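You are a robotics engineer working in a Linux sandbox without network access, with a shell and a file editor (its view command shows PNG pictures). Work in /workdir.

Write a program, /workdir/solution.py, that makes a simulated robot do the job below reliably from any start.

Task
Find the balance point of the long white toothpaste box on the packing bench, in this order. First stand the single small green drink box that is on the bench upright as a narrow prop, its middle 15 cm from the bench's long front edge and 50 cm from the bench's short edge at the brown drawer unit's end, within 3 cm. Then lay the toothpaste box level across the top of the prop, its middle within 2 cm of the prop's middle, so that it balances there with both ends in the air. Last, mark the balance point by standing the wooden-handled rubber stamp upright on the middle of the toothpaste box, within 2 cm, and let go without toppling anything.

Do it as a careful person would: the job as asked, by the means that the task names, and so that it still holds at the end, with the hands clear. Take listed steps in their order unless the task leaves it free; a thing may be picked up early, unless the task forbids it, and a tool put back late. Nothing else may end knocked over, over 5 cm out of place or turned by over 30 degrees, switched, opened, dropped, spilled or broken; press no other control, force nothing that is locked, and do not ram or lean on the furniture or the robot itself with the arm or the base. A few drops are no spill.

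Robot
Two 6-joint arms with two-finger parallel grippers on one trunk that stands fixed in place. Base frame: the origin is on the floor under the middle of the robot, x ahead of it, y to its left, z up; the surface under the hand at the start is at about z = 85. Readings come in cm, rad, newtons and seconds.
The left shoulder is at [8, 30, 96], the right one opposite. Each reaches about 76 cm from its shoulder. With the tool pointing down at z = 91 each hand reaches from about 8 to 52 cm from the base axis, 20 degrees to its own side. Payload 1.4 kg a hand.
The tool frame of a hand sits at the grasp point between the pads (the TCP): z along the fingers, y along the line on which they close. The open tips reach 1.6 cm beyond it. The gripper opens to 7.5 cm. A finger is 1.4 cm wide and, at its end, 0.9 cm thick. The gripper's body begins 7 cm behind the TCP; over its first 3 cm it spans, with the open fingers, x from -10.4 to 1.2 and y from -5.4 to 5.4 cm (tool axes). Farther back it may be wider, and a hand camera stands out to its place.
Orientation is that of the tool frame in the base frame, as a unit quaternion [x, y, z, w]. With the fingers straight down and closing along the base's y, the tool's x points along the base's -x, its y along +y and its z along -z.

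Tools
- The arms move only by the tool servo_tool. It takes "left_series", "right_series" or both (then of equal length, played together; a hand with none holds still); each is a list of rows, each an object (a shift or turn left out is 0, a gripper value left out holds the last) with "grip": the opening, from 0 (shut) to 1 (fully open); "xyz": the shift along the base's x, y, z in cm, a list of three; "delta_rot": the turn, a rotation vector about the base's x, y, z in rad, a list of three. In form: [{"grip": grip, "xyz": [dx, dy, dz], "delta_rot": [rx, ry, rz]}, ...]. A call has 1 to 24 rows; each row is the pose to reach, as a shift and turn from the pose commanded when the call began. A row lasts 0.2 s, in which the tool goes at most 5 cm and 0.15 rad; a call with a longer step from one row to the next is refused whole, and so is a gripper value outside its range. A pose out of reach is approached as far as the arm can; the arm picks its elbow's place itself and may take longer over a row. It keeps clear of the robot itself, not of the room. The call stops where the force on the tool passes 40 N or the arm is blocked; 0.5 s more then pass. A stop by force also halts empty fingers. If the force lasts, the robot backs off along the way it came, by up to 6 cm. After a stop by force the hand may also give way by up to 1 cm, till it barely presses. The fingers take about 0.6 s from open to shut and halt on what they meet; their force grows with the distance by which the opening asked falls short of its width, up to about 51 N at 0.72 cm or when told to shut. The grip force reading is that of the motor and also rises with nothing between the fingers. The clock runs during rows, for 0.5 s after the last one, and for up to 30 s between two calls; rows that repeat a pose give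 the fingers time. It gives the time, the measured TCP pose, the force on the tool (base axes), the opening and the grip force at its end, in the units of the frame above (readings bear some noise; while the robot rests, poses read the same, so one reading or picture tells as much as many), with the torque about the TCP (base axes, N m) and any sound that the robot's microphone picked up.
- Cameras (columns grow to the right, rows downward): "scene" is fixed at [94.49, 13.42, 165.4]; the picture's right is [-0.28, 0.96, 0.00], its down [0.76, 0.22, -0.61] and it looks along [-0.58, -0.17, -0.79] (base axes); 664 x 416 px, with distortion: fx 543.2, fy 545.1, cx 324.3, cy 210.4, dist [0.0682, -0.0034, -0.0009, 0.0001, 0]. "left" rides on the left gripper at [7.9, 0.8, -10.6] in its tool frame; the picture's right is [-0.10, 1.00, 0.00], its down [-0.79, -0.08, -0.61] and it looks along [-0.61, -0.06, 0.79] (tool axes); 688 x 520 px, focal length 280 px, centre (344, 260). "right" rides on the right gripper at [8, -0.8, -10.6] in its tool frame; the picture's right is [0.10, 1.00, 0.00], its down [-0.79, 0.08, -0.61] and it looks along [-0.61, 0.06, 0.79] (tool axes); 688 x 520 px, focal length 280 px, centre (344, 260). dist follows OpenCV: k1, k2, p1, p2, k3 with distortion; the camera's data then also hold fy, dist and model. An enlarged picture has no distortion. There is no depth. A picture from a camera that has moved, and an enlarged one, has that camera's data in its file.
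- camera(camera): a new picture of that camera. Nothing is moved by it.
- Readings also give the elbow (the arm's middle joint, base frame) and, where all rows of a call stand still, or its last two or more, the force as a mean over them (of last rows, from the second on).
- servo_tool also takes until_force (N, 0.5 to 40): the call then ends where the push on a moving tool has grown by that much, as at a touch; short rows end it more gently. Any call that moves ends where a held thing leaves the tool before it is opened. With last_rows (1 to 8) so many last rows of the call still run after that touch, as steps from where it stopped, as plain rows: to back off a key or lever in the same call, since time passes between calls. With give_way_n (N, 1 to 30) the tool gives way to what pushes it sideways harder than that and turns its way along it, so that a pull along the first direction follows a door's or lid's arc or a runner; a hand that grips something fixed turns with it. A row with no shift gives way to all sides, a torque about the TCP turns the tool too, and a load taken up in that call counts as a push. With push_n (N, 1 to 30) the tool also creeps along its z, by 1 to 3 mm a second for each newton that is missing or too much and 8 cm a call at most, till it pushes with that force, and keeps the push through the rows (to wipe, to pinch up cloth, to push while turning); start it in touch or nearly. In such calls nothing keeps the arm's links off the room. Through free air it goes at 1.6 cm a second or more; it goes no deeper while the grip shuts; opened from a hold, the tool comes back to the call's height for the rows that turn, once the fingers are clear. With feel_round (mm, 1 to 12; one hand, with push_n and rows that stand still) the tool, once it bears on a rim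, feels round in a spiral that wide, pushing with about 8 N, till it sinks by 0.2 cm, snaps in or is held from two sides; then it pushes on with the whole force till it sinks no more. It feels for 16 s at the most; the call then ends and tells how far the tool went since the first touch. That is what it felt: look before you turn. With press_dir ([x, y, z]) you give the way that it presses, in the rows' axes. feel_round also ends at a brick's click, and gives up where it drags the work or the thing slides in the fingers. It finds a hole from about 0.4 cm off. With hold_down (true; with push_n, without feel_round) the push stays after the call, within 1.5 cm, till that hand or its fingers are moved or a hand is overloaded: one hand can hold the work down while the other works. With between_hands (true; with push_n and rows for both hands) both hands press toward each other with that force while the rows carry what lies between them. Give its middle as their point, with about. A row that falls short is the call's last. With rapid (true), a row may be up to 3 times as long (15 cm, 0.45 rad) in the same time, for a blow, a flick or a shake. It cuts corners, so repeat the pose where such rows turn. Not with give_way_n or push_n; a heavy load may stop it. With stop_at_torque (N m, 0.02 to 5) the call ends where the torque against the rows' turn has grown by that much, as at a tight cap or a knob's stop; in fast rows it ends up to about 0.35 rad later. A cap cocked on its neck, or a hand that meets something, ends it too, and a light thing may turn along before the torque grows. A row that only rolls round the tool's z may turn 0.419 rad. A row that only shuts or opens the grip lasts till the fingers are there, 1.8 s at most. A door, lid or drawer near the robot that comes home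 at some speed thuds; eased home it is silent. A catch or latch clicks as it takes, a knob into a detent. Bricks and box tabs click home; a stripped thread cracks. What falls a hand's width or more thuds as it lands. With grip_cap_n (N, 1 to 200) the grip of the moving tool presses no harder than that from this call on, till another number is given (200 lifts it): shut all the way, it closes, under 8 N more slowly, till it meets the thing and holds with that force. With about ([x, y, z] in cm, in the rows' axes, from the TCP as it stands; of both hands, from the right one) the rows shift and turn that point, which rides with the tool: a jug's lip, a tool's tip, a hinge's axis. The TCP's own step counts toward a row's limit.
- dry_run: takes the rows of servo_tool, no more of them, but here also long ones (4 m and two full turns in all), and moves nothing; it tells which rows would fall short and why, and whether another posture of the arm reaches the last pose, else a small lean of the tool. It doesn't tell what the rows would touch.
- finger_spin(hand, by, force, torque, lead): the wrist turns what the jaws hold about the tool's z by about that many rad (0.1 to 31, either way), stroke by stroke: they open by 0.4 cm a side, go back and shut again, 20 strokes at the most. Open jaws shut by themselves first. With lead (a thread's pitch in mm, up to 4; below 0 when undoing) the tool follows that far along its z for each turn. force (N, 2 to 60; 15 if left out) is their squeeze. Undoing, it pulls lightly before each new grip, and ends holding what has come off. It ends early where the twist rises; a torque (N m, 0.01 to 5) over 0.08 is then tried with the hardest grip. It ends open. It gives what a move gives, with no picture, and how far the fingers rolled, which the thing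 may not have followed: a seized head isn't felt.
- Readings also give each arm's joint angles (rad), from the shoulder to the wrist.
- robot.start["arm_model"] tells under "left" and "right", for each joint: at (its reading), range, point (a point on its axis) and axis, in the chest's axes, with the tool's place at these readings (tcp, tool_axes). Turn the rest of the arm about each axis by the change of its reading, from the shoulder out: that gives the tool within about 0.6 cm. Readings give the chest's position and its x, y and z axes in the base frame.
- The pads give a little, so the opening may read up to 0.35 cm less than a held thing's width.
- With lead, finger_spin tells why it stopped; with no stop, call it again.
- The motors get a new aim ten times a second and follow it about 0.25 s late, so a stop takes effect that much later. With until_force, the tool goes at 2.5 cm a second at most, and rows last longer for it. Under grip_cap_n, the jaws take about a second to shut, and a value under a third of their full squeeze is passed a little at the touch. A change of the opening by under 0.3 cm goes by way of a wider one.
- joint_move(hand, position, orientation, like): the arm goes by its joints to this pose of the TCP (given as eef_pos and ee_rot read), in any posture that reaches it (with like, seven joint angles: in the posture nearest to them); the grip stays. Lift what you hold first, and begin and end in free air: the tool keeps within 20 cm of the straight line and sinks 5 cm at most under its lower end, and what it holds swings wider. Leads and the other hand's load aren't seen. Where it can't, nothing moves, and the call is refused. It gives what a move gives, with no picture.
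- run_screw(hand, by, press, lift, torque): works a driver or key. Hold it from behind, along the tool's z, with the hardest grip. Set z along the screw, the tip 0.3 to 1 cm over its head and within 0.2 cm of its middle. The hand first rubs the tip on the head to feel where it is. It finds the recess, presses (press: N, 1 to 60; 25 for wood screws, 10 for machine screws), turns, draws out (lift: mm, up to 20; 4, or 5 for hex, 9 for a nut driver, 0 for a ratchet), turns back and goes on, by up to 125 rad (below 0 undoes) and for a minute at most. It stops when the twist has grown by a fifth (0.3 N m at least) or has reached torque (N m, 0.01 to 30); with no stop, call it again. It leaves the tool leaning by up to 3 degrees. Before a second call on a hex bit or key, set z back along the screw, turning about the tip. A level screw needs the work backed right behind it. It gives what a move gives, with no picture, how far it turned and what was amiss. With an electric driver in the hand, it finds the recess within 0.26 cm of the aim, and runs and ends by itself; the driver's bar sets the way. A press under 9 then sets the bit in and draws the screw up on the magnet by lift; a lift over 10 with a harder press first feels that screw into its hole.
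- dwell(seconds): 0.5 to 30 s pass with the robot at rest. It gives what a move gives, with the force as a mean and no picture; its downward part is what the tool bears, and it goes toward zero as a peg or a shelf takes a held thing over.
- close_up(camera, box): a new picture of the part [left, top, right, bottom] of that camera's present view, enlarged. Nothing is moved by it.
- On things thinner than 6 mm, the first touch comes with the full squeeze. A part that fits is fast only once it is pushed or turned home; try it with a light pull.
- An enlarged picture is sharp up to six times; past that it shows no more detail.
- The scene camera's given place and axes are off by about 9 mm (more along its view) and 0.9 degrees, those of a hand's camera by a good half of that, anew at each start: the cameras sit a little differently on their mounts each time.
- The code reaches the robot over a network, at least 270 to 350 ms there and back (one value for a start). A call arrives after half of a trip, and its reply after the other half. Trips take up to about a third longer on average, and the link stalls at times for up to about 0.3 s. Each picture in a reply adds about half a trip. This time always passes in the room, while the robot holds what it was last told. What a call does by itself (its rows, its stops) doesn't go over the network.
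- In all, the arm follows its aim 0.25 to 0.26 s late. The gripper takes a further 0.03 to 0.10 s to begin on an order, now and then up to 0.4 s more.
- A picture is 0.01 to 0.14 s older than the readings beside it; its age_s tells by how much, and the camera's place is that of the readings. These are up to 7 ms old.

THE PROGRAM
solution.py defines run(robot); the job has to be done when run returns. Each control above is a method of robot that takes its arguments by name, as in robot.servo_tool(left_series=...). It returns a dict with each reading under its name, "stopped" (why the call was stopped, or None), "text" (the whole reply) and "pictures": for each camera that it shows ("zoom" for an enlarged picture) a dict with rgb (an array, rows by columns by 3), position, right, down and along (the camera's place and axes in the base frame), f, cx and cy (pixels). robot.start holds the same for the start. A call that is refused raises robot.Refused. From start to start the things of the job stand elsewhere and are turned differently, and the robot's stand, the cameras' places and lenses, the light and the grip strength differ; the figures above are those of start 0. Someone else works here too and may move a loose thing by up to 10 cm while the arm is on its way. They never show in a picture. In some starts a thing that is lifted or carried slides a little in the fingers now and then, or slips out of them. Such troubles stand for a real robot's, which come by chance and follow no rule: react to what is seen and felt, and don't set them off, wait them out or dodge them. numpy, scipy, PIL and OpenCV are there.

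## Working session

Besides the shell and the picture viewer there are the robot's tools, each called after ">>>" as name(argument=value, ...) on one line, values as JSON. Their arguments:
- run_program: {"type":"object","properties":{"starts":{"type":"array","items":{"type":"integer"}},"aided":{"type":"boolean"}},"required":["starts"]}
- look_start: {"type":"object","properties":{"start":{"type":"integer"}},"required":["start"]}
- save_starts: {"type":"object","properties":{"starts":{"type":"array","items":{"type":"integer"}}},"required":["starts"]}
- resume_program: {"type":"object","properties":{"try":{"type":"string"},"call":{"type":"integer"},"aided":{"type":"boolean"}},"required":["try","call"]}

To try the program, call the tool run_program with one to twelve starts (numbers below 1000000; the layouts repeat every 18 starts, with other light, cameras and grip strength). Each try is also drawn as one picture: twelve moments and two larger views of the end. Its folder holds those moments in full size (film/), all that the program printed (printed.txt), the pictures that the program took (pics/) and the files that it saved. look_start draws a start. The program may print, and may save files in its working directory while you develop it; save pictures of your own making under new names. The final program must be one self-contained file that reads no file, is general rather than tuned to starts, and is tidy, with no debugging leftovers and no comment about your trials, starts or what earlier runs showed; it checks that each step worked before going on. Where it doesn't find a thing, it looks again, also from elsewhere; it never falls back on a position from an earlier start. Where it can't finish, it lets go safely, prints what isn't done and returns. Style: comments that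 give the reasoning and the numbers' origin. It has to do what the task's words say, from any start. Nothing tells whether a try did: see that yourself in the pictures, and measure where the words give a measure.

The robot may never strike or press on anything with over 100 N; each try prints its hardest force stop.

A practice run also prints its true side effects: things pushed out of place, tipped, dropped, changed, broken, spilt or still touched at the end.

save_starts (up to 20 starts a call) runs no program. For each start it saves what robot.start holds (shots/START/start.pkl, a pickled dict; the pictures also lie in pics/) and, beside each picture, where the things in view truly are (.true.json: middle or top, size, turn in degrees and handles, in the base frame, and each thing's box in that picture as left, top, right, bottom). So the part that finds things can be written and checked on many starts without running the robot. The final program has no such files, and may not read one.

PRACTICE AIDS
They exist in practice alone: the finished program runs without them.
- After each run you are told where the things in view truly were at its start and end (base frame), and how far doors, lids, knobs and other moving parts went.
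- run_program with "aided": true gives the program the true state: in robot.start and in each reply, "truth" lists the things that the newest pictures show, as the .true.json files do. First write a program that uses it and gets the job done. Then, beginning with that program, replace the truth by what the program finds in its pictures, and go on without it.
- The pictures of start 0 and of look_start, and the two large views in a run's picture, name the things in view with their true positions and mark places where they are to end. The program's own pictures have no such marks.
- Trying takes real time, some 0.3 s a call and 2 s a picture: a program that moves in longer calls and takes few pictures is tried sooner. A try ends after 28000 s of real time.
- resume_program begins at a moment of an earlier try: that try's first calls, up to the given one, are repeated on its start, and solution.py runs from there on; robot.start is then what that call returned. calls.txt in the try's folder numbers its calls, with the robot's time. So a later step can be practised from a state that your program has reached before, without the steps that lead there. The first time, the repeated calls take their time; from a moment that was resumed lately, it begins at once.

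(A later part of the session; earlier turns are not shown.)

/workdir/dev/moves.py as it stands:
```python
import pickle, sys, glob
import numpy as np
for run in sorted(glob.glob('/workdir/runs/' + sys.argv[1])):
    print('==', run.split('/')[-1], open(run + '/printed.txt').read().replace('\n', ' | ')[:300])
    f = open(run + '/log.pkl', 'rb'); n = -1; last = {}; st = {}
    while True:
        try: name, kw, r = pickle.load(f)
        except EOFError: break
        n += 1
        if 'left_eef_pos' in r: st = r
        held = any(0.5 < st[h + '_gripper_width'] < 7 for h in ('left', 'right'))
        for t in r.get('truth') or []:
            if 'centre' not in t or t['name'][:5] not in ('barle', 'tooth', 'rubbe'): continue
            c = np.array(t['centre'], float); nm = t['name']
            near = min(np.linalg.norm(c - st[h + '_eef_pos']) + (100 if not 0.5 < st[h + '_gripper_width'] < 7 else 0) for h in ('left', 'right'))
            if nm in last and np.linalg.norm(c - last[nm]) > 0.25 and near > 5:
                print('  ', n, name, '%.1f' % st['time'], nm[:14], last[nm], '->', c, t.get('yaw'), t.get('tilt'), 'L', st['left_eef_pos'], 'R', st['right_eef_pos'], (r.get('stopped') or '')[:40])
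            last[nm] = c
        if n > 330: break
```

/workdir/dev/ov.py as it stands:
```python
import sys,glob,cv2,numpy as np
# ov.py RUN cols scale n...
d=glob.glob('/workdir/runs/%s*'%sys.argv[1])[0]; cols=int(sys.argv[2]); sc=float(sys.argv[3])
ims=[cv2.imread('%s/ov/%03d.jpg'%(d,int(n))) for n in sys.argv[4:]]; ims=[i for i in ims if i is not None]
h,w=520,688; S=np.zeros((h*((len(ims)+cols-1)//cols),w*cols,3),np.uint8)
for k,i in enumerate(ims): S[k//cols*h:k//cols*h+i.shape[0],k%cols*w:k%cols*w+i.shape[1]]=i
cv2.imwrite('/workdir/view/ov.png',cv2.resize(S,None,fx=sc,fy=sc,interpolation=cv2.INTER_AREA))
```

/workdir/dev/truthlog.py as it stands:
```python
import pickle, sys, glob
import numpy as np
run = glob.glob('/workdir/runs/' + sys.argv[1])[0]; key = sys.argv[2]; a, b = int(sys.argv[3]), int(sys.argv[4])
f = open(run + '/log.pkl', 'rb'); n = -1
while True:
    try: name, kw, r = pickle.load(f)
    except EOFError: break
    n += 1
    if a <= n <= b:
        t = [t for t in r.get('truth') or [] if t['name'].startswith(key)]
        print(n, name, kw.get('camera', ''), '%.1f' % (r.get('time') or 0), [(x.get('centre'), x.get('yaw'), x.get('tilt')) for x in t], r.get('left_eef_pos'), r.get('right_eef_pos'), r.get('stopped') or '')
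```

```bash
cd /workdir; python dev/moves.py '013_*' | cut -c1-175 | head; grep -c DROPPED runs/013_*/trace.txt; grep -v -e "    reach" -e emblem runs/013_start17/trace.txt | awk -F'[][ ]+' '($2>=60 && $2<=112)' | cut -c1-170 | head -30
```

```text
== 013_start10 Done: prop, toothpaste box and stamp stand. | calls 175 cpu 134 | 
== 013_start14 Done: prop, toothpaste box and stamp stand. | calls 183 cpu 139 | 
   175 servo_tool 340.5 rubber stamp [ 45.2   8.6 105.3] -> [ 45.5   8.5 105.1] 180.0 0 L [37.66, 34.34, 112.34] R [45.4, 8.35, 107.06] 
== 013_start17 Setback: the toothpaste box is not where it was | Setback: no way found to move the toothpaste box | Setback: no way found to move the toothpaste box | Setback:
   95 servo_tool 230.2 toothpaste box [54.7 15.  86.9] -> [54.8 14.9 90.6] -130.0 0 L [58.06, 18.71, 90.67] R [38.4, -34.17, 113.08] 
   99 servo_tool 241.7 toothpaste box [54.8 14.9 90.6] -> [53.2 17.3 97.1] -160.0 45 L [58.09, 18.77, 95.79] R [38.39, -34.16, 113.09] 
   100 servo_tool 242.8 toothpaste box [53.2 17.3 97.1] -> [53.2 17.3 98.2] -160.0 46 L [58.06, 18.74, 97.02] R [38.39, -34.17, 113.09] 
   102 servo_tool 249.9 toothpaste box [ 52.1   6.9 104.5] -> [ 50.4  -1.5 104.3] 171.0 90 L [55.44, -3.17, 104.76] R [38.37, -34.16, 113.1] 
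   103 servo_tool 251.0 toothpaste box [ 50.4  -1.5 104.3] -> [ 50.2  -1.5 102.9] 170.0 89 L [55.3, -3.15, 103.24] R [38.37, -34.16, 113.1] 
   107 servo_tool 259.1 toothpaste box [ 50.2  -1.5 102.9] -> [ 50.4  -1.6 101.3] 170.0 89 L [55.63, -3.14, 101.49] R [38.37, -34.16, 113.11] 
runs/013_start10/trace.txt:1
runs/013_start14/trace.txt:2
runs/013_start17/trace.txt:12
runs/013_start9/trace.txt:2
[ 60 119s]   lowered gap -0.03
[ 64 121s]   held (50.3 -1.7 91.3 y118 l0.8) r0.85 l0.86 s0.86 grasp [ 2.09 -0.07  1.31] true [50.3, -1.6, 91.2] yNone tNone err [-0.01 -0.15  0.09]
[ 69 128s] review 
[ 70 137s] PLAN toothpaste box left cost 8.1 tilt 35 to [49.1  25.92 85.  ]
[ 75 174s]   relocate toothpaste box (54.5 14.5 87.1 y49 l89.9) l0.71 r0.83 s0.83 true [54.7, 15.0, 86.9] y-130.0 t0 err [-0.22 -0.51  0.2 ]
[ 75 174s] SETBACK the toothpaste box is not where it was
[ 78 174s] review 
[ 80 193s] PLAN toothpaste box left cost 13.0 tilt 30 to [50.13 -1.56 97.51]
[ 85 210s]   relocate toothpaste box (54.4 14.5 87.1 y49 l89.9) l0.79 r0.83 s0.84 true [54.7, 15.0, 86.9] y-130.0 t0 err [-0.27 -0.52  0.2 ]
[ 89 215s]   relocate toothpaste box (54.4 14.6 87.1 y49 l90.0) l0.81 r0.77 s0.84 true [54.7, 15.0, 86.9] y-130.0 t0 err [-0.29 -0.45  0.19]
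[ 93 221s]   relocate toothpaste box (54.3 14.5 87.1 y49 l90.0) l0.76 r0.71 s0.82 true [54.7, 15.0, 86.9] y-130.0 t0 err [-0.37 -0.5   0.18]
[ 95 230s] picked width 4.10
[ 98 230s]   held (54.5 14.9 90.3 y50 l89.9) l0.85 r0.78 s0.70 grasp [ 4.64 -0.03 -2.75] true [54.8, 14.9, 90.6] y-130.0 t0 err [-0.34 -0.02 -0.31]
[106 251s]     DROPPED right stamp 0.90/0.65
[106 251s]   held (49.6 -1.7 103.2 y-10 l0.4) l0.83 grasp [ 4.96 -0.03 -2.95] true [50.2, -1.5, 102.9] y170.0 t89 err [-0.61 -0.15  0.32]
[112 261s]     DROPPED right stamp 0.90/0.66
[112 261s]   held (49.2 -1.4 101.8 y-10 l0.0) l0.85 grasp [ 5.62 -0.04 -3.34] true [50.6, -1.5, 101.5] y170.0 t90 err [-1.35  0.14  0.26]
```

View /workdir/runs/013_start17/film.png

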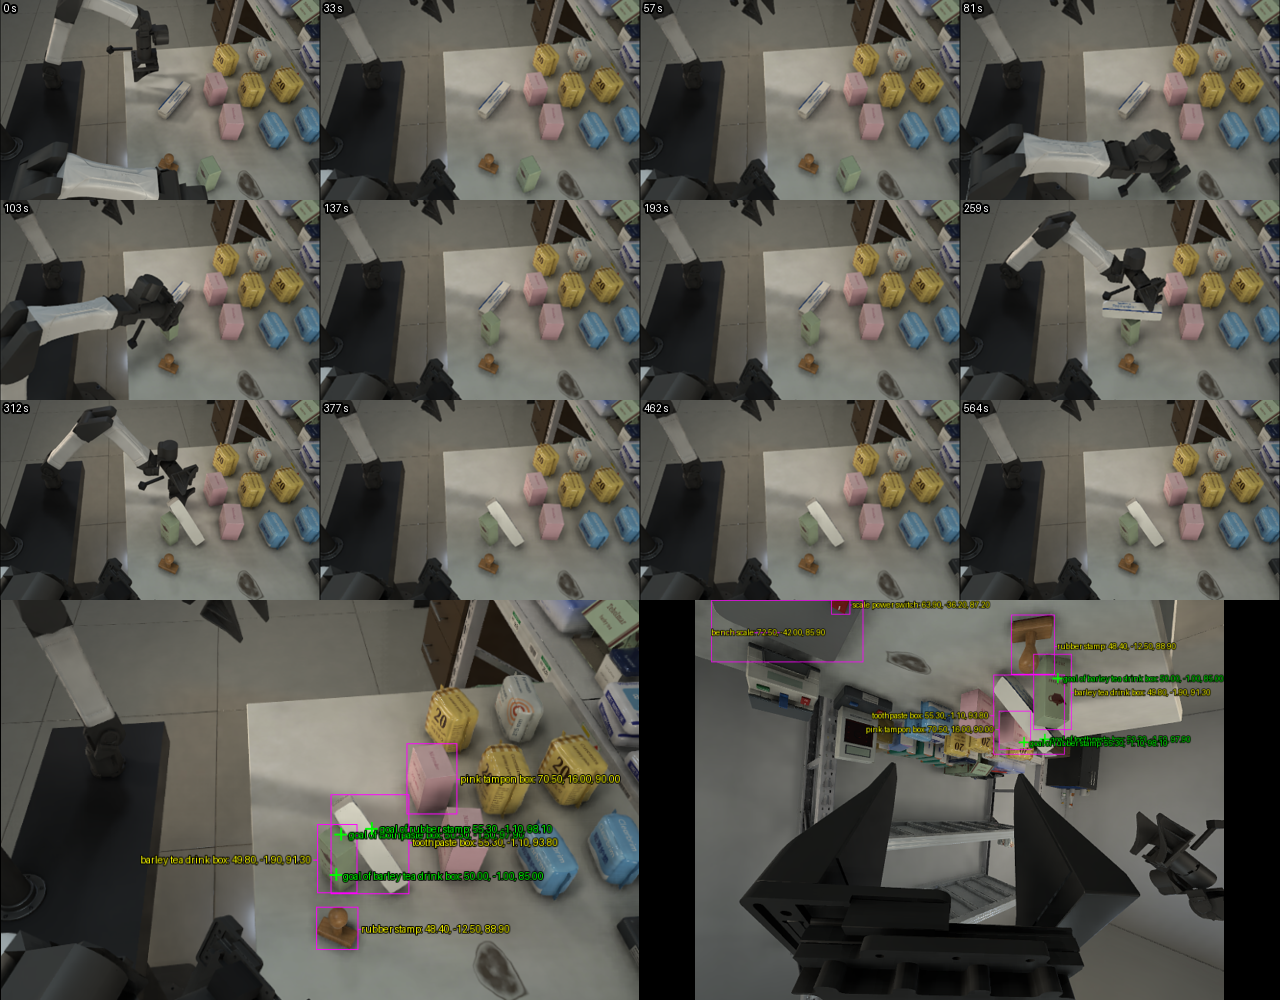

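```bash
cd /workdir; grep -v -e "    reach" runs/013_start17/trace.txt | awk -F'[][ ]+' '($2>=72 && $2<=76) || ($2>=113 && $2<=150)' | cut -c1-170 | head -30; grep -h emblem runs/013_*/trace.txt | sed 's/.*emblem //' | tr '\n' ' '; python dev/ov.py 013_start17 3 0.55 73 74 75 110 111 112
```

```text
[ 75 174s]   relocate toothpaste box (54.5 14.5 87.1 y49 l89.9) l0.71 r0.83 s0.83 true [54.7, 15.0, 86.9] y-130.0 t0 err [-0.22 -0.51  0.2 ]
[ 75 174s]      emblem [0.39, -0.39, 0.0]
[ 75 174s] SETBACK the toothpaste box is not where it was
[117 271s]     DROPPED right stamp 0.90/0.66
[117 271s]   held (50.0 -1.3 101.9 y-10 l0.1) l0.83 grasp [ 5.73 -0.03 -3.41] true [51.4, -1.5, 101.5] y170.0 t90 err [-1.37  0.17  0.35]
[117 271s]   lined up 2.5 [-0.05  0.09  2.47]
[121 279s]     DROPPED right stamp 0.90/0.66
[121 279s]   held (50.0 -1.4 100.5 y-10 l0.6) l0.86 grasp [ 5.91 -0.03 -3.51] true [51.6, -1.6, 100.3] y170.0 t90 err [-1.63  0.21  0.22]
[121 279s]   lined up 1.0 [-0.11  0.02  1.14]
[125 290s]   lowered gap 0.27
[129 291s]     DROPPED right stamp 0.90/0.66
[129 291s]   held (50.0 -1.4 99.6 y-10 l0.5) l0.87 grasp [ 5.97 -0.03 -3.56] true [51.7, -1.6, 99.5] y170.0 t90 err [-1.69  0.2   0.11]
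[138 304s]   relocate toothpaste box FAILED
[143 304s]   relocate toothpaste box FAILED
[147 304s]   relocate pink box FAILED
[-0.05, 0.05, 0.53] [-0.12, 0.12, 0.0] [0.14, -0.14, 0.0] [0.02, -0.02, 0.0] [-0.02, 0.02, 0.0] [0.02, -0.02, 0.0] [-0.21, 0.21, 0.0] [-0.13, 0.13, 0.0] [0.0, 0.0, 0.0] [0.0, 0.0, 0.0] [0.11, -0.11, 0.0] [0.39, -0.39, 0.0] [0.0, 0.0, 0.0] [0.0, 0.0, 0.0] [0.0, 0.0, 0.0] [0.0, 0.0, 0.0] [-0.0, 0.0, 0.52] [-0.17, 0.17, 0.52] [-0.16, 0.16, 0.53] [-0.2, 0.2, 0.52] [-0.15, 0.15, 0.53] [-0.05, 0.05, 0.57] 
```

View /workdir/view/ov.png

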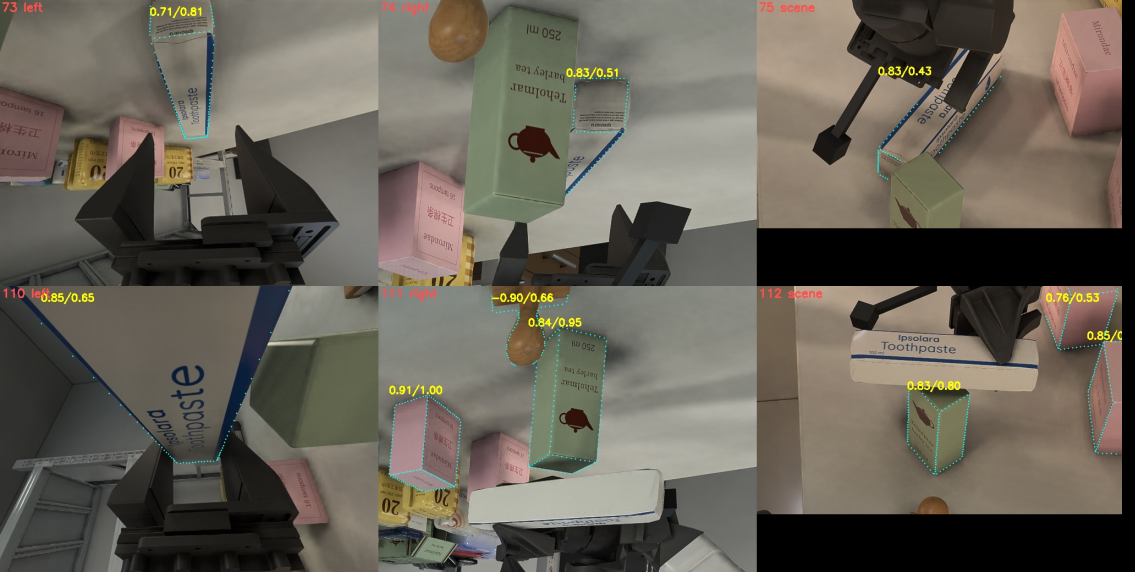

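```bash
cd /workdir; grep -v -e "    reach" runs/012_start11/trace.txt | awk -F'[][ ]+' '($2>=92 && $2<=112)' | cut -c1-150 | head -8; python dev/truthlog.py 012_start11 tooth 97 106 | cut -c1-150 | grep servo; python dev/truthlog.py 012_start4 tooth 94 102 | cut -c1-150| grep servo;  python dev/truthlog.py 013_start17 tooth 129 134 | cut -c1-130; grep -h DROPPED runs/013_start{9,10,14}/trace.txt; grep -n -i -m3 "dropp" runs/012_start4/* 2>/dev/null | cut -c1-200
```

```text
[ 94 172s]   relocate toothpaste box (47.3 23.0 86.9 y177 l0.1) r0.81 s0.78 true [47.9, 22.4, 86.9] y176.0 t0 err [-0.64  0.56 -0.01]
[ 96 179s] picked width 3.72
[ 99 179s]   held (46.8 22.9 86.9 y177 l0.7) l0.82 r0.80 s0.61 grasp [2.86 0.16 2.86] true [47.4, 22.4, 86.9] y176.0 t0 err [-0.6   0.54 -0.04]
[100 185s] SETBACK the toothpaste box slipped out of the fingers
[106 186s]   relocate toothpaste box (46.9 22.8 86.9 y177 l0.1) s0.77 true [47.4, 22.4, 86.9] y176.0 t0 err [-0.54  0.42 -0.  ]
[106 186s] review 
[107 213s] PLAN toothpaste box left cost 3.6 tilt 35 to [44.93  4.46 97.52]
[111 219s]   relocate toothpaste box (46.9 22.9 86.9 y176 l0.0) l0.89 r0.80 s0.66 true [47.4, 22.4, 86.9] y176.0 t0 err [-0.51  0.5  -0.02]
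100 servo_tool  184.6 [([47.4, 22.4, 86.9], 176.0, 0)] [48.18, 21.84, 91.31] [38.45, -34.94, 112.93] stopped in row 1 (left hand): the held thing left
101 servo_tool  186.0 [([47.4, 22.4, 86.9], 176.0, 0)] [48.29, 21.86, 91.33] [38.45, -34.93, 112.94] 
95 servo_tool  174.7 [([55.1, 11.8, 86.9], -162.0, 0)] [55.68, 11.59, 88.39] [36.86, -34.02, 111.84] 
96 servo_tool  177.1 [([55.1, 11.9, 87.1], -162.0, 0)] [55.69, 11.69, 90.5] [36.86, -34.02, 111.85] 
97 servo_tool  178.4 [([55.1, 12.0, 88.1], -162.0, 1)] [55.65, 11.74, 91.59] [36.86, -34.01, 111.85] 
101 servo_tool  187.7 [([55.2, 12.0, 86.9], -163.0, 0)] [56.15, 11.43, 93.01] [36.86, -34.01, 111.87] stopped in row 1 (left hand): the held thing lef
102 servo_tool  189.2 [([55.2, 12.0, 86.9], -163.0, 0)] [56.13, 11.46, 93.0] [36.86, -34.01, 111.87] 
129 close_up scene 0.0 [([51.7, -1.6, 99.5], 170.0, 90)] None None 
130 servo_tool  300.5 [([52.0, -1.5, 99.5], 170.0, 91)] [56.82, -3.3, 99.85] [38.35, -34.15, 113.14] 
131 servo_tool  303.0 [([55.5, 0.0, 93.2], 138.0, 133)] [54.79, 3.1, 96.94] [38.35, -34.15, 113.14] 
132 servo_tool  304.4 [([55.7, -0.9, 94.1], 143.0, 120)] [54.53, 3.35, 100.07] [38.35, -34.15, 113.14] 
133 camera left 0.0 [([55.7, -0.9, 94.1], 143.0, 120)] None None 
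134 close_up right 0.0 [([55.7, -0.9, 94.1], 143.0, 120)] None None 
[  9  14s]     DROPPED left toothpaste box 0.83/0.48
[135 254s]     DROPPED scene stamp 0.76/1.00
[ 98 191s]     DROPPED left toothpaste box 0.77/0.89
[ 71 132s]     DROPPED right stamp 0.78/1.00
[102 198s]     DROPPED right toothpaste box 0.82/0.93
```

```bash
cd /workdir; wc src/*.py; cat src/a_base.py src/b_kinds.py
```

```text
  183   865  6523 src/a_base.py
  222  1809 12971 src/b_kinds.py
  259  1805 14888 src/c_vision.py
  130   966  7647 src/d_arm.py
  312  2173 18028 src/e_world.py
  210  1667 12853 src/f_plan.py
  397  2238 19578 src/g_job.py
 1713 11523 92488 total
"""Stand the drink box as a prop, balance the toothpaste box on it, stand the stamp on top.

Units are cm and rad; a pose is a 4 x 4 matrix in the base frame unless its name says otherwise.

The arms' readings and the cameras' given places are off by more than the job allows, so all that
is seen goes into one least-squares estimate (World): outlines of known size are fitted to the
pictures, and the things' poses, the scene camera's error and the arms' joint offsets are solved
together. The job itself is a loop: look, take the first step that does not hold yet, plan it, do it.
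"""
import itertools
from collections import namedtuple
from contextlib import suppress

import cv2
import numpy as np
from scipy.spatial import ConvexHull

BENCH_Z = 85.0                      # the surface under the hands, from the robot's description
FROM_FRONT, FROM_END = 15.0, 50.0   # the prop's place, from the task
OPEN = 7.5                          # the gripper's full opening
HANDS = ("left", "right")
X, Y, Z = np.eye(3)
DEG = np.pi / 180


# ---------------------------------------------------------------------------------- geometry

def rotation(vector):
    return cv2.Rodrigues(np.asarray(vector, float))[0]


def rotvec(matrix):
    return cv2.Rodrigues(np.ascontiguousarray(matrix))[0].ravel()


def unit(v):
    return v / (np.linalg.norm(v, axis=-1, keepdims=True) + 1e-12)


def wrap(angle):
    return (angle + np.pi) % (2 * np.pi) - np.pi


def ramp(value, low, high):
    return np.clip((value - low) / (high - low), 0, 1)


def grid(*axes):
    return np.array(list(itertools.product(*axes)), float)


def span(half, step):
    """Evenly spaced values from -half to half, zero among them."""
    return step * np.arange(-int(half / step + 1e-6), int(half / step + 1e-6) + 1)


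def pose(turn=np.eye(3), place=(0, 0, 0)):
    T = np.eye(4)
    T[:3, :3], T[:3, 3] = turn, place
    return T


def inverse(T):
    return pose(T[:3, :3].T, -T[:3, :3].T @ T[:3, 3])


def apply(T, points):
    return np.asarray(points) @ T[:3, :3].T + T[:3, 3]


def nudge(T, shift=(0, 0, 0), turn=(0, 0, 0)):
    """T shifted, and turned about its own origin; both in base axes."""
    return pose(rotation(turn) @ T[:3, :3], T[:3, 3] + shift)


def twists_about(point):
    """Maps a small (shift, turn about point) to the same motion as (shift, turn about the origin)."""
    M = np.eye(6)
    M[:3, 3:] = np.cross(point, np.eye(3)).T
    return M


def lean(T):
    """Angle of a pose's z axis from the vertical."""
    return np.arccos(np.clip(T[2, 2], -1, 1))


def aside(a, b):
    """Horizontal distance between two poses."""
    return np.linalg.norm(a[:2, 3] - b[:2, 3])


def apart(a, b):
    """Distance and angle between two poses."""
    return np.linalg.norm(a[:3, 3] - b[:3, 3]), np.linalg.norm(rotvec(a[:3, :3] @ b[:3, :3].T))


def off_by(a, b, lever):
    """The distance between two poses, or what the turn between them makes at `lever` cm if that is more."""
    return max(np.multiply(apart(a, b), (1, lever)))


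def tool_pose(point, heading, tilt):
    """The fingers close along a level line and point `tilt` from straight down toward `heading`."""
    return pose(rotation(heading * Z) @ rotation(-tilt * Y) @ np.diag([-1.0, 1.0, -1.0]), point)


class Solid:
    """A convex body: its corners, and planes [n, d] with n . p + d <= 0 inside."""

    def __init__(self, corners, planes=None):
        self.corners = np.asarray(corners, float)
        self.planes = np.unique(ConvexHull(corners).equations.round(6), axis=0) if planes is None else planes

    @staticmethod
    def box(size, middle=(0, 0, 0)):
        half, normals = np.divide(size, 2), np.vstack([np.eye(3), -np.eye(3)])
        corners = grid(*[(-h, h) for h in half]) + middle
        return Solid(corners, np.c_[normals, -np.tile(half, 2) - normals @ np.asarray(middle, float)])

    @staticmethod
    def bar(a, b, width):
        along = unit(b - a)
        across = unit(np.cross(along, Z + 0.01 * X))
        frame = pose(np.c_[along, across, np.cross(along, across)], (a + b) / 2)
        return Solid.box((np.linalg.norm(b - a) + width, width, width)).at(frame)

    def at(self, T):
        return Solid(apply(T, self.corners), self.planes @ inverse(T))

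    def skin(self, step=1.5):
        """Points about `step` apart all over the surface."""
        points = []
        for triangle in self.corners[ConvexHull(self.corners).simplices]:
            n = int(np.linalg.norm(triangle - np.roll(triangle, 1, 0), axis=1).max() / step * 2) + 1
            points += [np.array([i, j, n - i - j]) @ triangle / n for i in range(n + 1) for j in range(n + 1 - i)]
        points = np.vstack([self.corners, points])
        return np.vstack([self.corners, points[np.unique((points / step).round(), axis=0, return_index=True)[1]]])

    def entry(self, eye, rays):
        """How many ray lengths from the eye each ray enters the solid; infinite where it misses."""
        slope = rays @ self.planes[:, :3].T
        crossing = -(self.planes[:, :3] @ eye + self.planes[:, 3]) / np.where(abs(slope) < 1e-9, 1e-9, slope)
        enter = np.where(slope <= -1e-9, crossing, -np.inf).max(-1)
        leave = np.where(slope > -1e-9, crossing, np.inf).min(-1)
        return np.where((enter < leave) & (leave > 0), enter, np.inf)


def distances(points, solids):
    """Lower bounds of the distances from the solids (rows) to the points (columns); below zero inside."""
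    if not solids:
        return np.full((1, len(points)), np.inf)
    planes = np.vstack([solid.planes for solid in solids])
    firsts = np.cumsum([0] + [len(solid.planes) for solid in solids[:-1]])
    return np.maximum.reduceat(planes[:, :3] @ points.T + planes[:, 3:], firsts)


class Unknown:
    """Numbers to be estimated, expected near zero with the spread `sigma`."""

    def __init__(self, sigma):
        self.sigma = np.array(sigma, float)
        self.x = np.zeros(len(self.sigma))


class Node(Unknown):
    """An estimated pose: a first guess, and an unknown shift and turn from it."""

    def __init__(self, guess, sigma):
        super().__init__(sigma)
        self.guess = guess

    def pose(self):
        return nudge(self.guess, self.x[:3], self.x[3:])

    def motions(self):
        """Each unknown that the pose hangs on, with the motion that it gives to the pose."""
        return [(self, twists_about(self.guess[:3, 3] + self.x[:3]))]


def spread(sideways, up, tilt, yaw):
    return [sideways, sideways, up, tilt * DEG, tilt * DEG, yaw * DEG]


# ------------------------------------------------------------------------ what things look like

# What an eye should see of a thing, in the thing's frame: points on its edges with the edges' directions;
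# the outward direction where the thing's own colour ends at that edge (else zero); and points that
# should (inside) and should not (outside) have that colour.
Marks = namedtuple("Marks", "points along outward inside outside")


def box_marks(size, eye, step, middle=np.zeros(3)):
    """Edge points of a box with their directions and, on its silhouette, outward directions."""
    half, eye = np.divide(size, 2), eye - middle
    rows = []
    for a, signs in itertools.product(range(3), itertools.product((-1, 1), repeat=2)):
        others = [k for k in range(3) if k != a]
        faces_seen = np.sum(signs * eye[others] > half[others])
        if faces_seen:
            # The edges are rounded by 1 to 2 mm, so they show slightly inside the box, and not at its corners.
            points = np.zeros((max(3, int(size[a] / step)), 3))
            points[:, a] = np.linspace(-1, 1, len(points)) * (half[a] - 0.35)
            points[:, others] = signs * (half[others] - 0.05)
            along = np.tile(np.eye(3)[a], (len(points), 1))
            outward = unit(np.cross(along, points - eye))
            outward *= np.sign(outward[:, others] @ signs)[:, None] * (faces_seen == 1)
            rows.append(np.hstack([points + middle, along, outward]))
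    return np.hsplit(np.vstack(rows), 3) if rows else [np.zeros((0, 3))] * 3


def face_points(size, eye, shares, middle=np.zeros(3), axes=range(3)):
    """Points on the faces that the eye sees; `shares` gives their places along each axis, from -1 to 1."""
    half, eye = np.divide(size, 2), eye - middle
    faces = [grid(*[[np.sign(eye[a])] if k == a else shares[k] for k in range(3)]) * half + middle
             for a in axes if abs(eye[a]) - half[a] > 0.2 * np.linalg.norm(eye)]
    return np.vstack(faces) if faces else np.zeros((0, 3))


class Carton:
    """A box of one colour, standing on its x-y face.

    Colours are given as hue (direction, degrees) and chroma (length) of (log R/G, log B/G) relative to the
    bench's grey, which cancels each camera's brightness and colour cast. `hue` is (middle, half width) and
    `chroma` the range over which the colour goes from doubtful to certain, both read off the cameras' pictures.
    An outline is believed if it scores above `pass_mark`. `emblem` is the place of a dark print on the +y face;
    it is repeated on the -y face, and tells which way up the box is.
    """
    yaw_step = 9 * DEG      # a step of the search moves a corner by about 0.5 cm
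    colour_reach = 0.0      # how far from an inside point its colour may lie
    play = 1.5 * DEG        # how far from square it may sit between the pads

    def __init__(self, name, size, hue, chroma, pass_mark, weight=0.0, squeeze=0.0, emblem=None):
        self.name, self.size, self.hue, self.chroma, self.pass_mark = name, np.array(size), hue, chroma, pass_mark
        self.weight, self.squeeze, self.emblem = weight, squeeze, emblem
        self.solids = self.body()
        self.skin = np.vstack([solid.skin() for solid in self.solids])

    def body(self):
        return [Solid.box(self.size)]

    def rests(self):
        """The turns, apart from yaw, in which it can rest on a level surface; the proper one first."""
        return [np.eye(3), rotation(np.pi / 2 * Y), rotation(np.pi / 2 * Y) @ rotation(np.pi / 2 * Z)]

    def outlines(self):
        """For each way of resting that has an outline of its own, the turns to be tried in a search."""
        return [[rotation(yaw * Z) @ turn for yaw in np.arange(0, np.pi, self.yaw_step)] for turn in self.rests()]

    def lookalikes(self):
        """The turns about its own axes that leave its outline much the same, but not which way is up."""
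        return [rotation(np.pi * Y)]

    def grips(self, turn):
        """Where to take it when it is turned so: points and closing lines in its own frame, widths and costs."""
        # Above the middle, so that it hangs upright by itself and the hand's camera stays clear of the bench.
        # Across its narrow side, the open fingers have the more room.
        return [(height * Z, np.eye(3)[k], self.size[k], 1.0 - k) for k in (0, 1) if abs(turn[2, k]) < 0.3
                for height in ([2.5] if abs(turn[2, 2]) > 0.7 else [2.5, 0.5])]

    def drop(self, turn):
        """How far the lowest point lies below the middle."""
        return -(self.skin @ turn[2, :3]).min()

    def likeness(self, colour):
        a, b = colour[..., 1], colour[..., 2]
        off_hue = abs(wrap(np.arctan2(b, a) - self.hue[0] * DEG)) / DEG
        return ramp(np.hypot(a, b), *self.chroma) * ramp(-off_hue, -1.5 * self.hue[1], -self.hue[1])

    def marks(self, eye):
        points, along, outward = box_marks(self.size, eye, 0.5)
        inside = face_points(self.size, eye, [(-0.7, 0, 0.7), (-0.7, 0, 0.7), np.linspace(-0.88, 0.88, 6)])
        return Marks(points, along, outward, inside, (points + 0.7 * outward)[outward.any(1)][::2])


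class StripedCarton(Carton):
    """A long white box, told from the pale bench by the blue stripes along its four long edges."""
    yaw_step, colour_reach = 3 * DEG, 0.3

    def rests(self):
        return [np.eye(3), rotation(np.pi / 2 * X)]

    def outlines(self):
        return super().outlines()[:1]   # its section is nearly square

    def lookalikes(self):
        return [rotation(k * np.pi / 2 * X) for k in (1, 2, 3)]

    def grips(self, turn):
        # Best at its middle, where its weight does not turn it in the fingers.
        return [(x * X, np.eye(3)[k], self.size[k], abs(x)) for k in (1, 2) if abs(turn[2, k]) < 0.3
                for x in (0, -2, 2, -5.5, 5.5)]

    def marks(self, eye):
        points, along, outward = box_marks(self.size, eye, 0.6)
        ends = box_marks(self.size, eye, 0.3)
        long, short = along[:, 0] > 0, ends[1][:, 0] == 0
        rim = long & outward.any(1)     # between two faces that are both seen the stripes hide the edge
        beyond = np.vstack([np.c_[np.full(long.sum(), x), points[long, 1:]][::8] for x in (-10.2, 10.2)])
        white = face_points(self.size, eye, [(-0.9, -0.7, 0.7, 0.9), (0,), (0,)], axes=(1, 2))
        stripes = points[long] if len(white) else points[:0]    # seen end on, it shows none
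        return Marks(np.vstack([points[rim], ends[0][short]]), np.vstack([along[rim], ends[1][short]]),
                     np.vstack([outward[rim], 0 * ends[2][short]]), stripes,
                     np.vstack([(points + 0.9 * outward)[rim][::3], beyond, white, white]))


class Stamp(Carton):
    """A wooden block on a rubber plate, with a turned handle; measured on enlarged side views."""
    yaw_step, play = 12 * DEG, 3 * DEG
    BLOCK, BLOCK_MIDDLE = np.array([6.1, 3.1, 1.7]), np.array([0, 0, -2.7])
    HANDLE = np.array([(0.86, -1.85), (0.72, -0.7), (0.69, -0.1), (0.86, 0.5), (1.26, 1.3), (1.49, 2.0), (1.5, 2.5),
                       (1.3, 3.1), (0.8, 3.58), (0.05, 3.88)])     # (radius, height above the stamp's middle)
    KNOB = np.array([0, 0, 2.25])

    def body(self):
        ring = np.array([(np.cos(a), np.sin(a)) for a in np.arange(8) * np.pi / 4])
        neck, knob = [Solid(np.vstack([np.c_[r * ring, np.full(8, z)] for r, z in self.HANDLE[rows]]))
                      for rows in ([0, 2], [2, 5, 7, 9])]
        return [Solid.box((6.2, 3.2, 2.05), (0, 0, -2.875)), neck, knob]

    def rests(self):
        # Upright; on the block's long side, the handle level; on the block's end, tipped till the knob touches.
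        return [np.eye(3), rotation(np.pi / 2 * Y) @ rotation(np.pi / 2 * Z), rotation(111 * DEG * Y)]

    def outlines(self):
        upright, *lying = super().outlines()    # lying, its handle may point either way
        return [upright] + [turns + [rotation(np.pi * Z) @ turn for turn in turns] for turns in lying]

    def grips(self, turn):
        # The knob is round, so any level line across the handle will do.
        lines = [rotation(angle * Z) @ X for angle in np.arange(0, 180, 15) * DEG]
        return [(self.KNOB, line, 2 * self.HANDLE[:, 0].max(), 0.0) for line in lines if abs(turn[2] @ line) < 0.15]

    def marks(self, eye):
        block = box_marks(self.BLOCK, eye, 0.35, self.BLOCK_MIDDLE)
        rim = block[2].any(1)
        # The handle's silhouette: on each circle of its profile, where the surface normal is square to the view.
        shares = np.linspace(0, 1, 3, endpoint=False)[:, None, None] + 1 / 6
        r, z = (self.HANDLE[:-1] + shares * np.diff(self.HANDLE, axis=0)).reshape(-1, 2).T
        dr, dz = np.tile(np.diff(self.HANDLE, axis=0), (3, 1)).T
        cosine = (r - dr / dz * (z - eye[2])) / (np.hypot(*eye[:2]) + 1e-6)
        r, z, dr, dz, cosine = [np.tile(v[abs(cosine) < 1], 2) for v in (r, z, dr, dz, cosine)]
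        angle = np.arctan2(eye[1], eye[0]) + np.repeat([1, -1], len(r) // 2) * np.arccos(cosine)
        radial = np.c_[np.cos(angle), np.sin(angle), 0 * angle]
        handle, normal = r[:, None] * radial + z[:, None] * Z, unit(dz[:, None] * radial - dr[:, None] * Z)
        points = np.vstack([block[0][rim], handle])
        along = np.vstack([block[1][rim], unit(np.cross(normal, handle - eye))])
        outward = np.vstack([block[2][rim], normal])
        # Wood in front of wood shows no edge: keep the points just beside which the view passes the stamp by.
        free = np.all([np.isinf(s.entry(eye, points + 0.3 * outward - eye)) for s in self.solids[1:]], axis=0)
        free[rim.sum():] &= np.isinf(self.solids[0].entry(eye, (handle + 0.2 * normal - eye)))
        points, along, outward = points[free], along[free], outward[free]
        knob = self.KNOB + 1.4 * unit(eye - self.KNOB) + grid(*[(-0.6, 0.6)] * 3)
        inside = np.vstack([knob, knob, np.outer([-1.2, -0.4, 0.4, 1.1], Z) + 0.7 * unit(eye * [1, 1, 0]),
                            face_points(self.BLOCK, eye, [(-0.8, -0.4, 0.4, 0.8), (-0.6, 0.6), (0.4,)], self.BLOCK_MIDDLE)])
        return Marks(points, along, outward, inside, (points + 0.6 * outward)[::2])


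class OpenFingers:
    """The two open fingers as their own hand's camera sees them, in the tool frame."""
    colour_reach, pass_mark = 0.0, 0.5
    # One finger's silhouette, traced in hand-camera pictures: back edge, tip, outer edge; y from the pad's face.
    TRACE = np.array([(-3.77, 0, -3.1), (-0.99, -0.02, 0.92), (0.32, -0.02, 1.6), (0.66, 0.22, 1.58),
                      (0.88, 0.6, -1.54), (0.94, 1.4, -3.58), (1.0, 2.03, -5.28)])

    def likeness(self, colour):
        return ramp(-colour[..., 0], 0.3, 0.6)      # the fingers are less than half as bright as the bench

    def marks(self, eye):
        rows = []
        for side, (a, b, n) in itertools.product((-1, 1), zip(self.TRACE, self.TRACE[1:], (12, 6, 3, 8, 6, 4))):
            points = (a + np.outer((np.arange(n) + 0.5) / n, b - a) + OPEN / 2 * Y) * [1, side, 1]
            along = np.tile(unit((b - a) * [1, side, 1]), (n, 1))
            rows.append(np.hstack([points, along, side * unit(np.cross(along, points - eye))]))
        points, along, outward = np.hsplit(np.vstack(rows), 3)
        return Marks(points, along, outward, points - 0.15 * outward, points + 0.25 * outward)


class BenchEdge:
    """One edge of the bench's top: a line through its frame's origin, of which a stretch is looked at."""
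    colour_reach, pass_mark = 0.0, 0.45

    def __init__(self, along, stretch):
        self.along, self.stretch = along, stretch

    def likeness(self, colour):
        return np.zeros(colour.shape[:-1], np.float32)

    def marks(self, eye):
        points = np.outer(np.arange(*self.stretch, 0.7), self.along)
        return Marks(points, np.tile(self.along, (len(points), 1)), 0 * points, points[:0], points[:0])


# Sizes are measured on enlarged pictures, weights (N) from the arm's sag. The drink box is soft: it is
# squeezed flatter by 2 mm at a grip of 11 N and dents at the full one. The other two are stiff.
DRINK = Carton("drink box", (5.3, 4.0, 12.5), hue=(-121, 24), chroma=(0.04, 0.09), pass_mark=0.5,
               weight=2.6, squeeze=12, emblem=(0, 2.0, 2.2))
PASTE = StripedCarton("toothpaste box", (18.5, 4.2, 3.8), hue=(128, 24), chroma=(0.05, 0.14), pass_mark=0.55,
                      weight=1.2, squeeze=35, emblem=(-6.6, 2.1, -0.2))
STAMP = Stamp("stamp", (6.2, 3.2, 7.8), hue=(-48, 12), chroma=(0.14, 0.26), pass_mark=0.5, weight=0.4, squeeze=25)
# The nearest of the other goods. Two of them stand side by side, and an outline across both can score 0.6.
PINK = Carton("pink box", (8.5, 5.8, 10.0), hue=(18, 24), chroma=(0.05, 0.10), pass_mark=0.68)
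FINGERS = OpenFingers()
# The robot faces the bench's front edge; seen from there, the brown drawer unit stands off the left end.
FRONT_EDGE, END_EDGE = BenchEdge(Y, (-48, 44)), BenchEdge(X, (2 - FROM_FRONT, 36 - FROM_FRONT))
```

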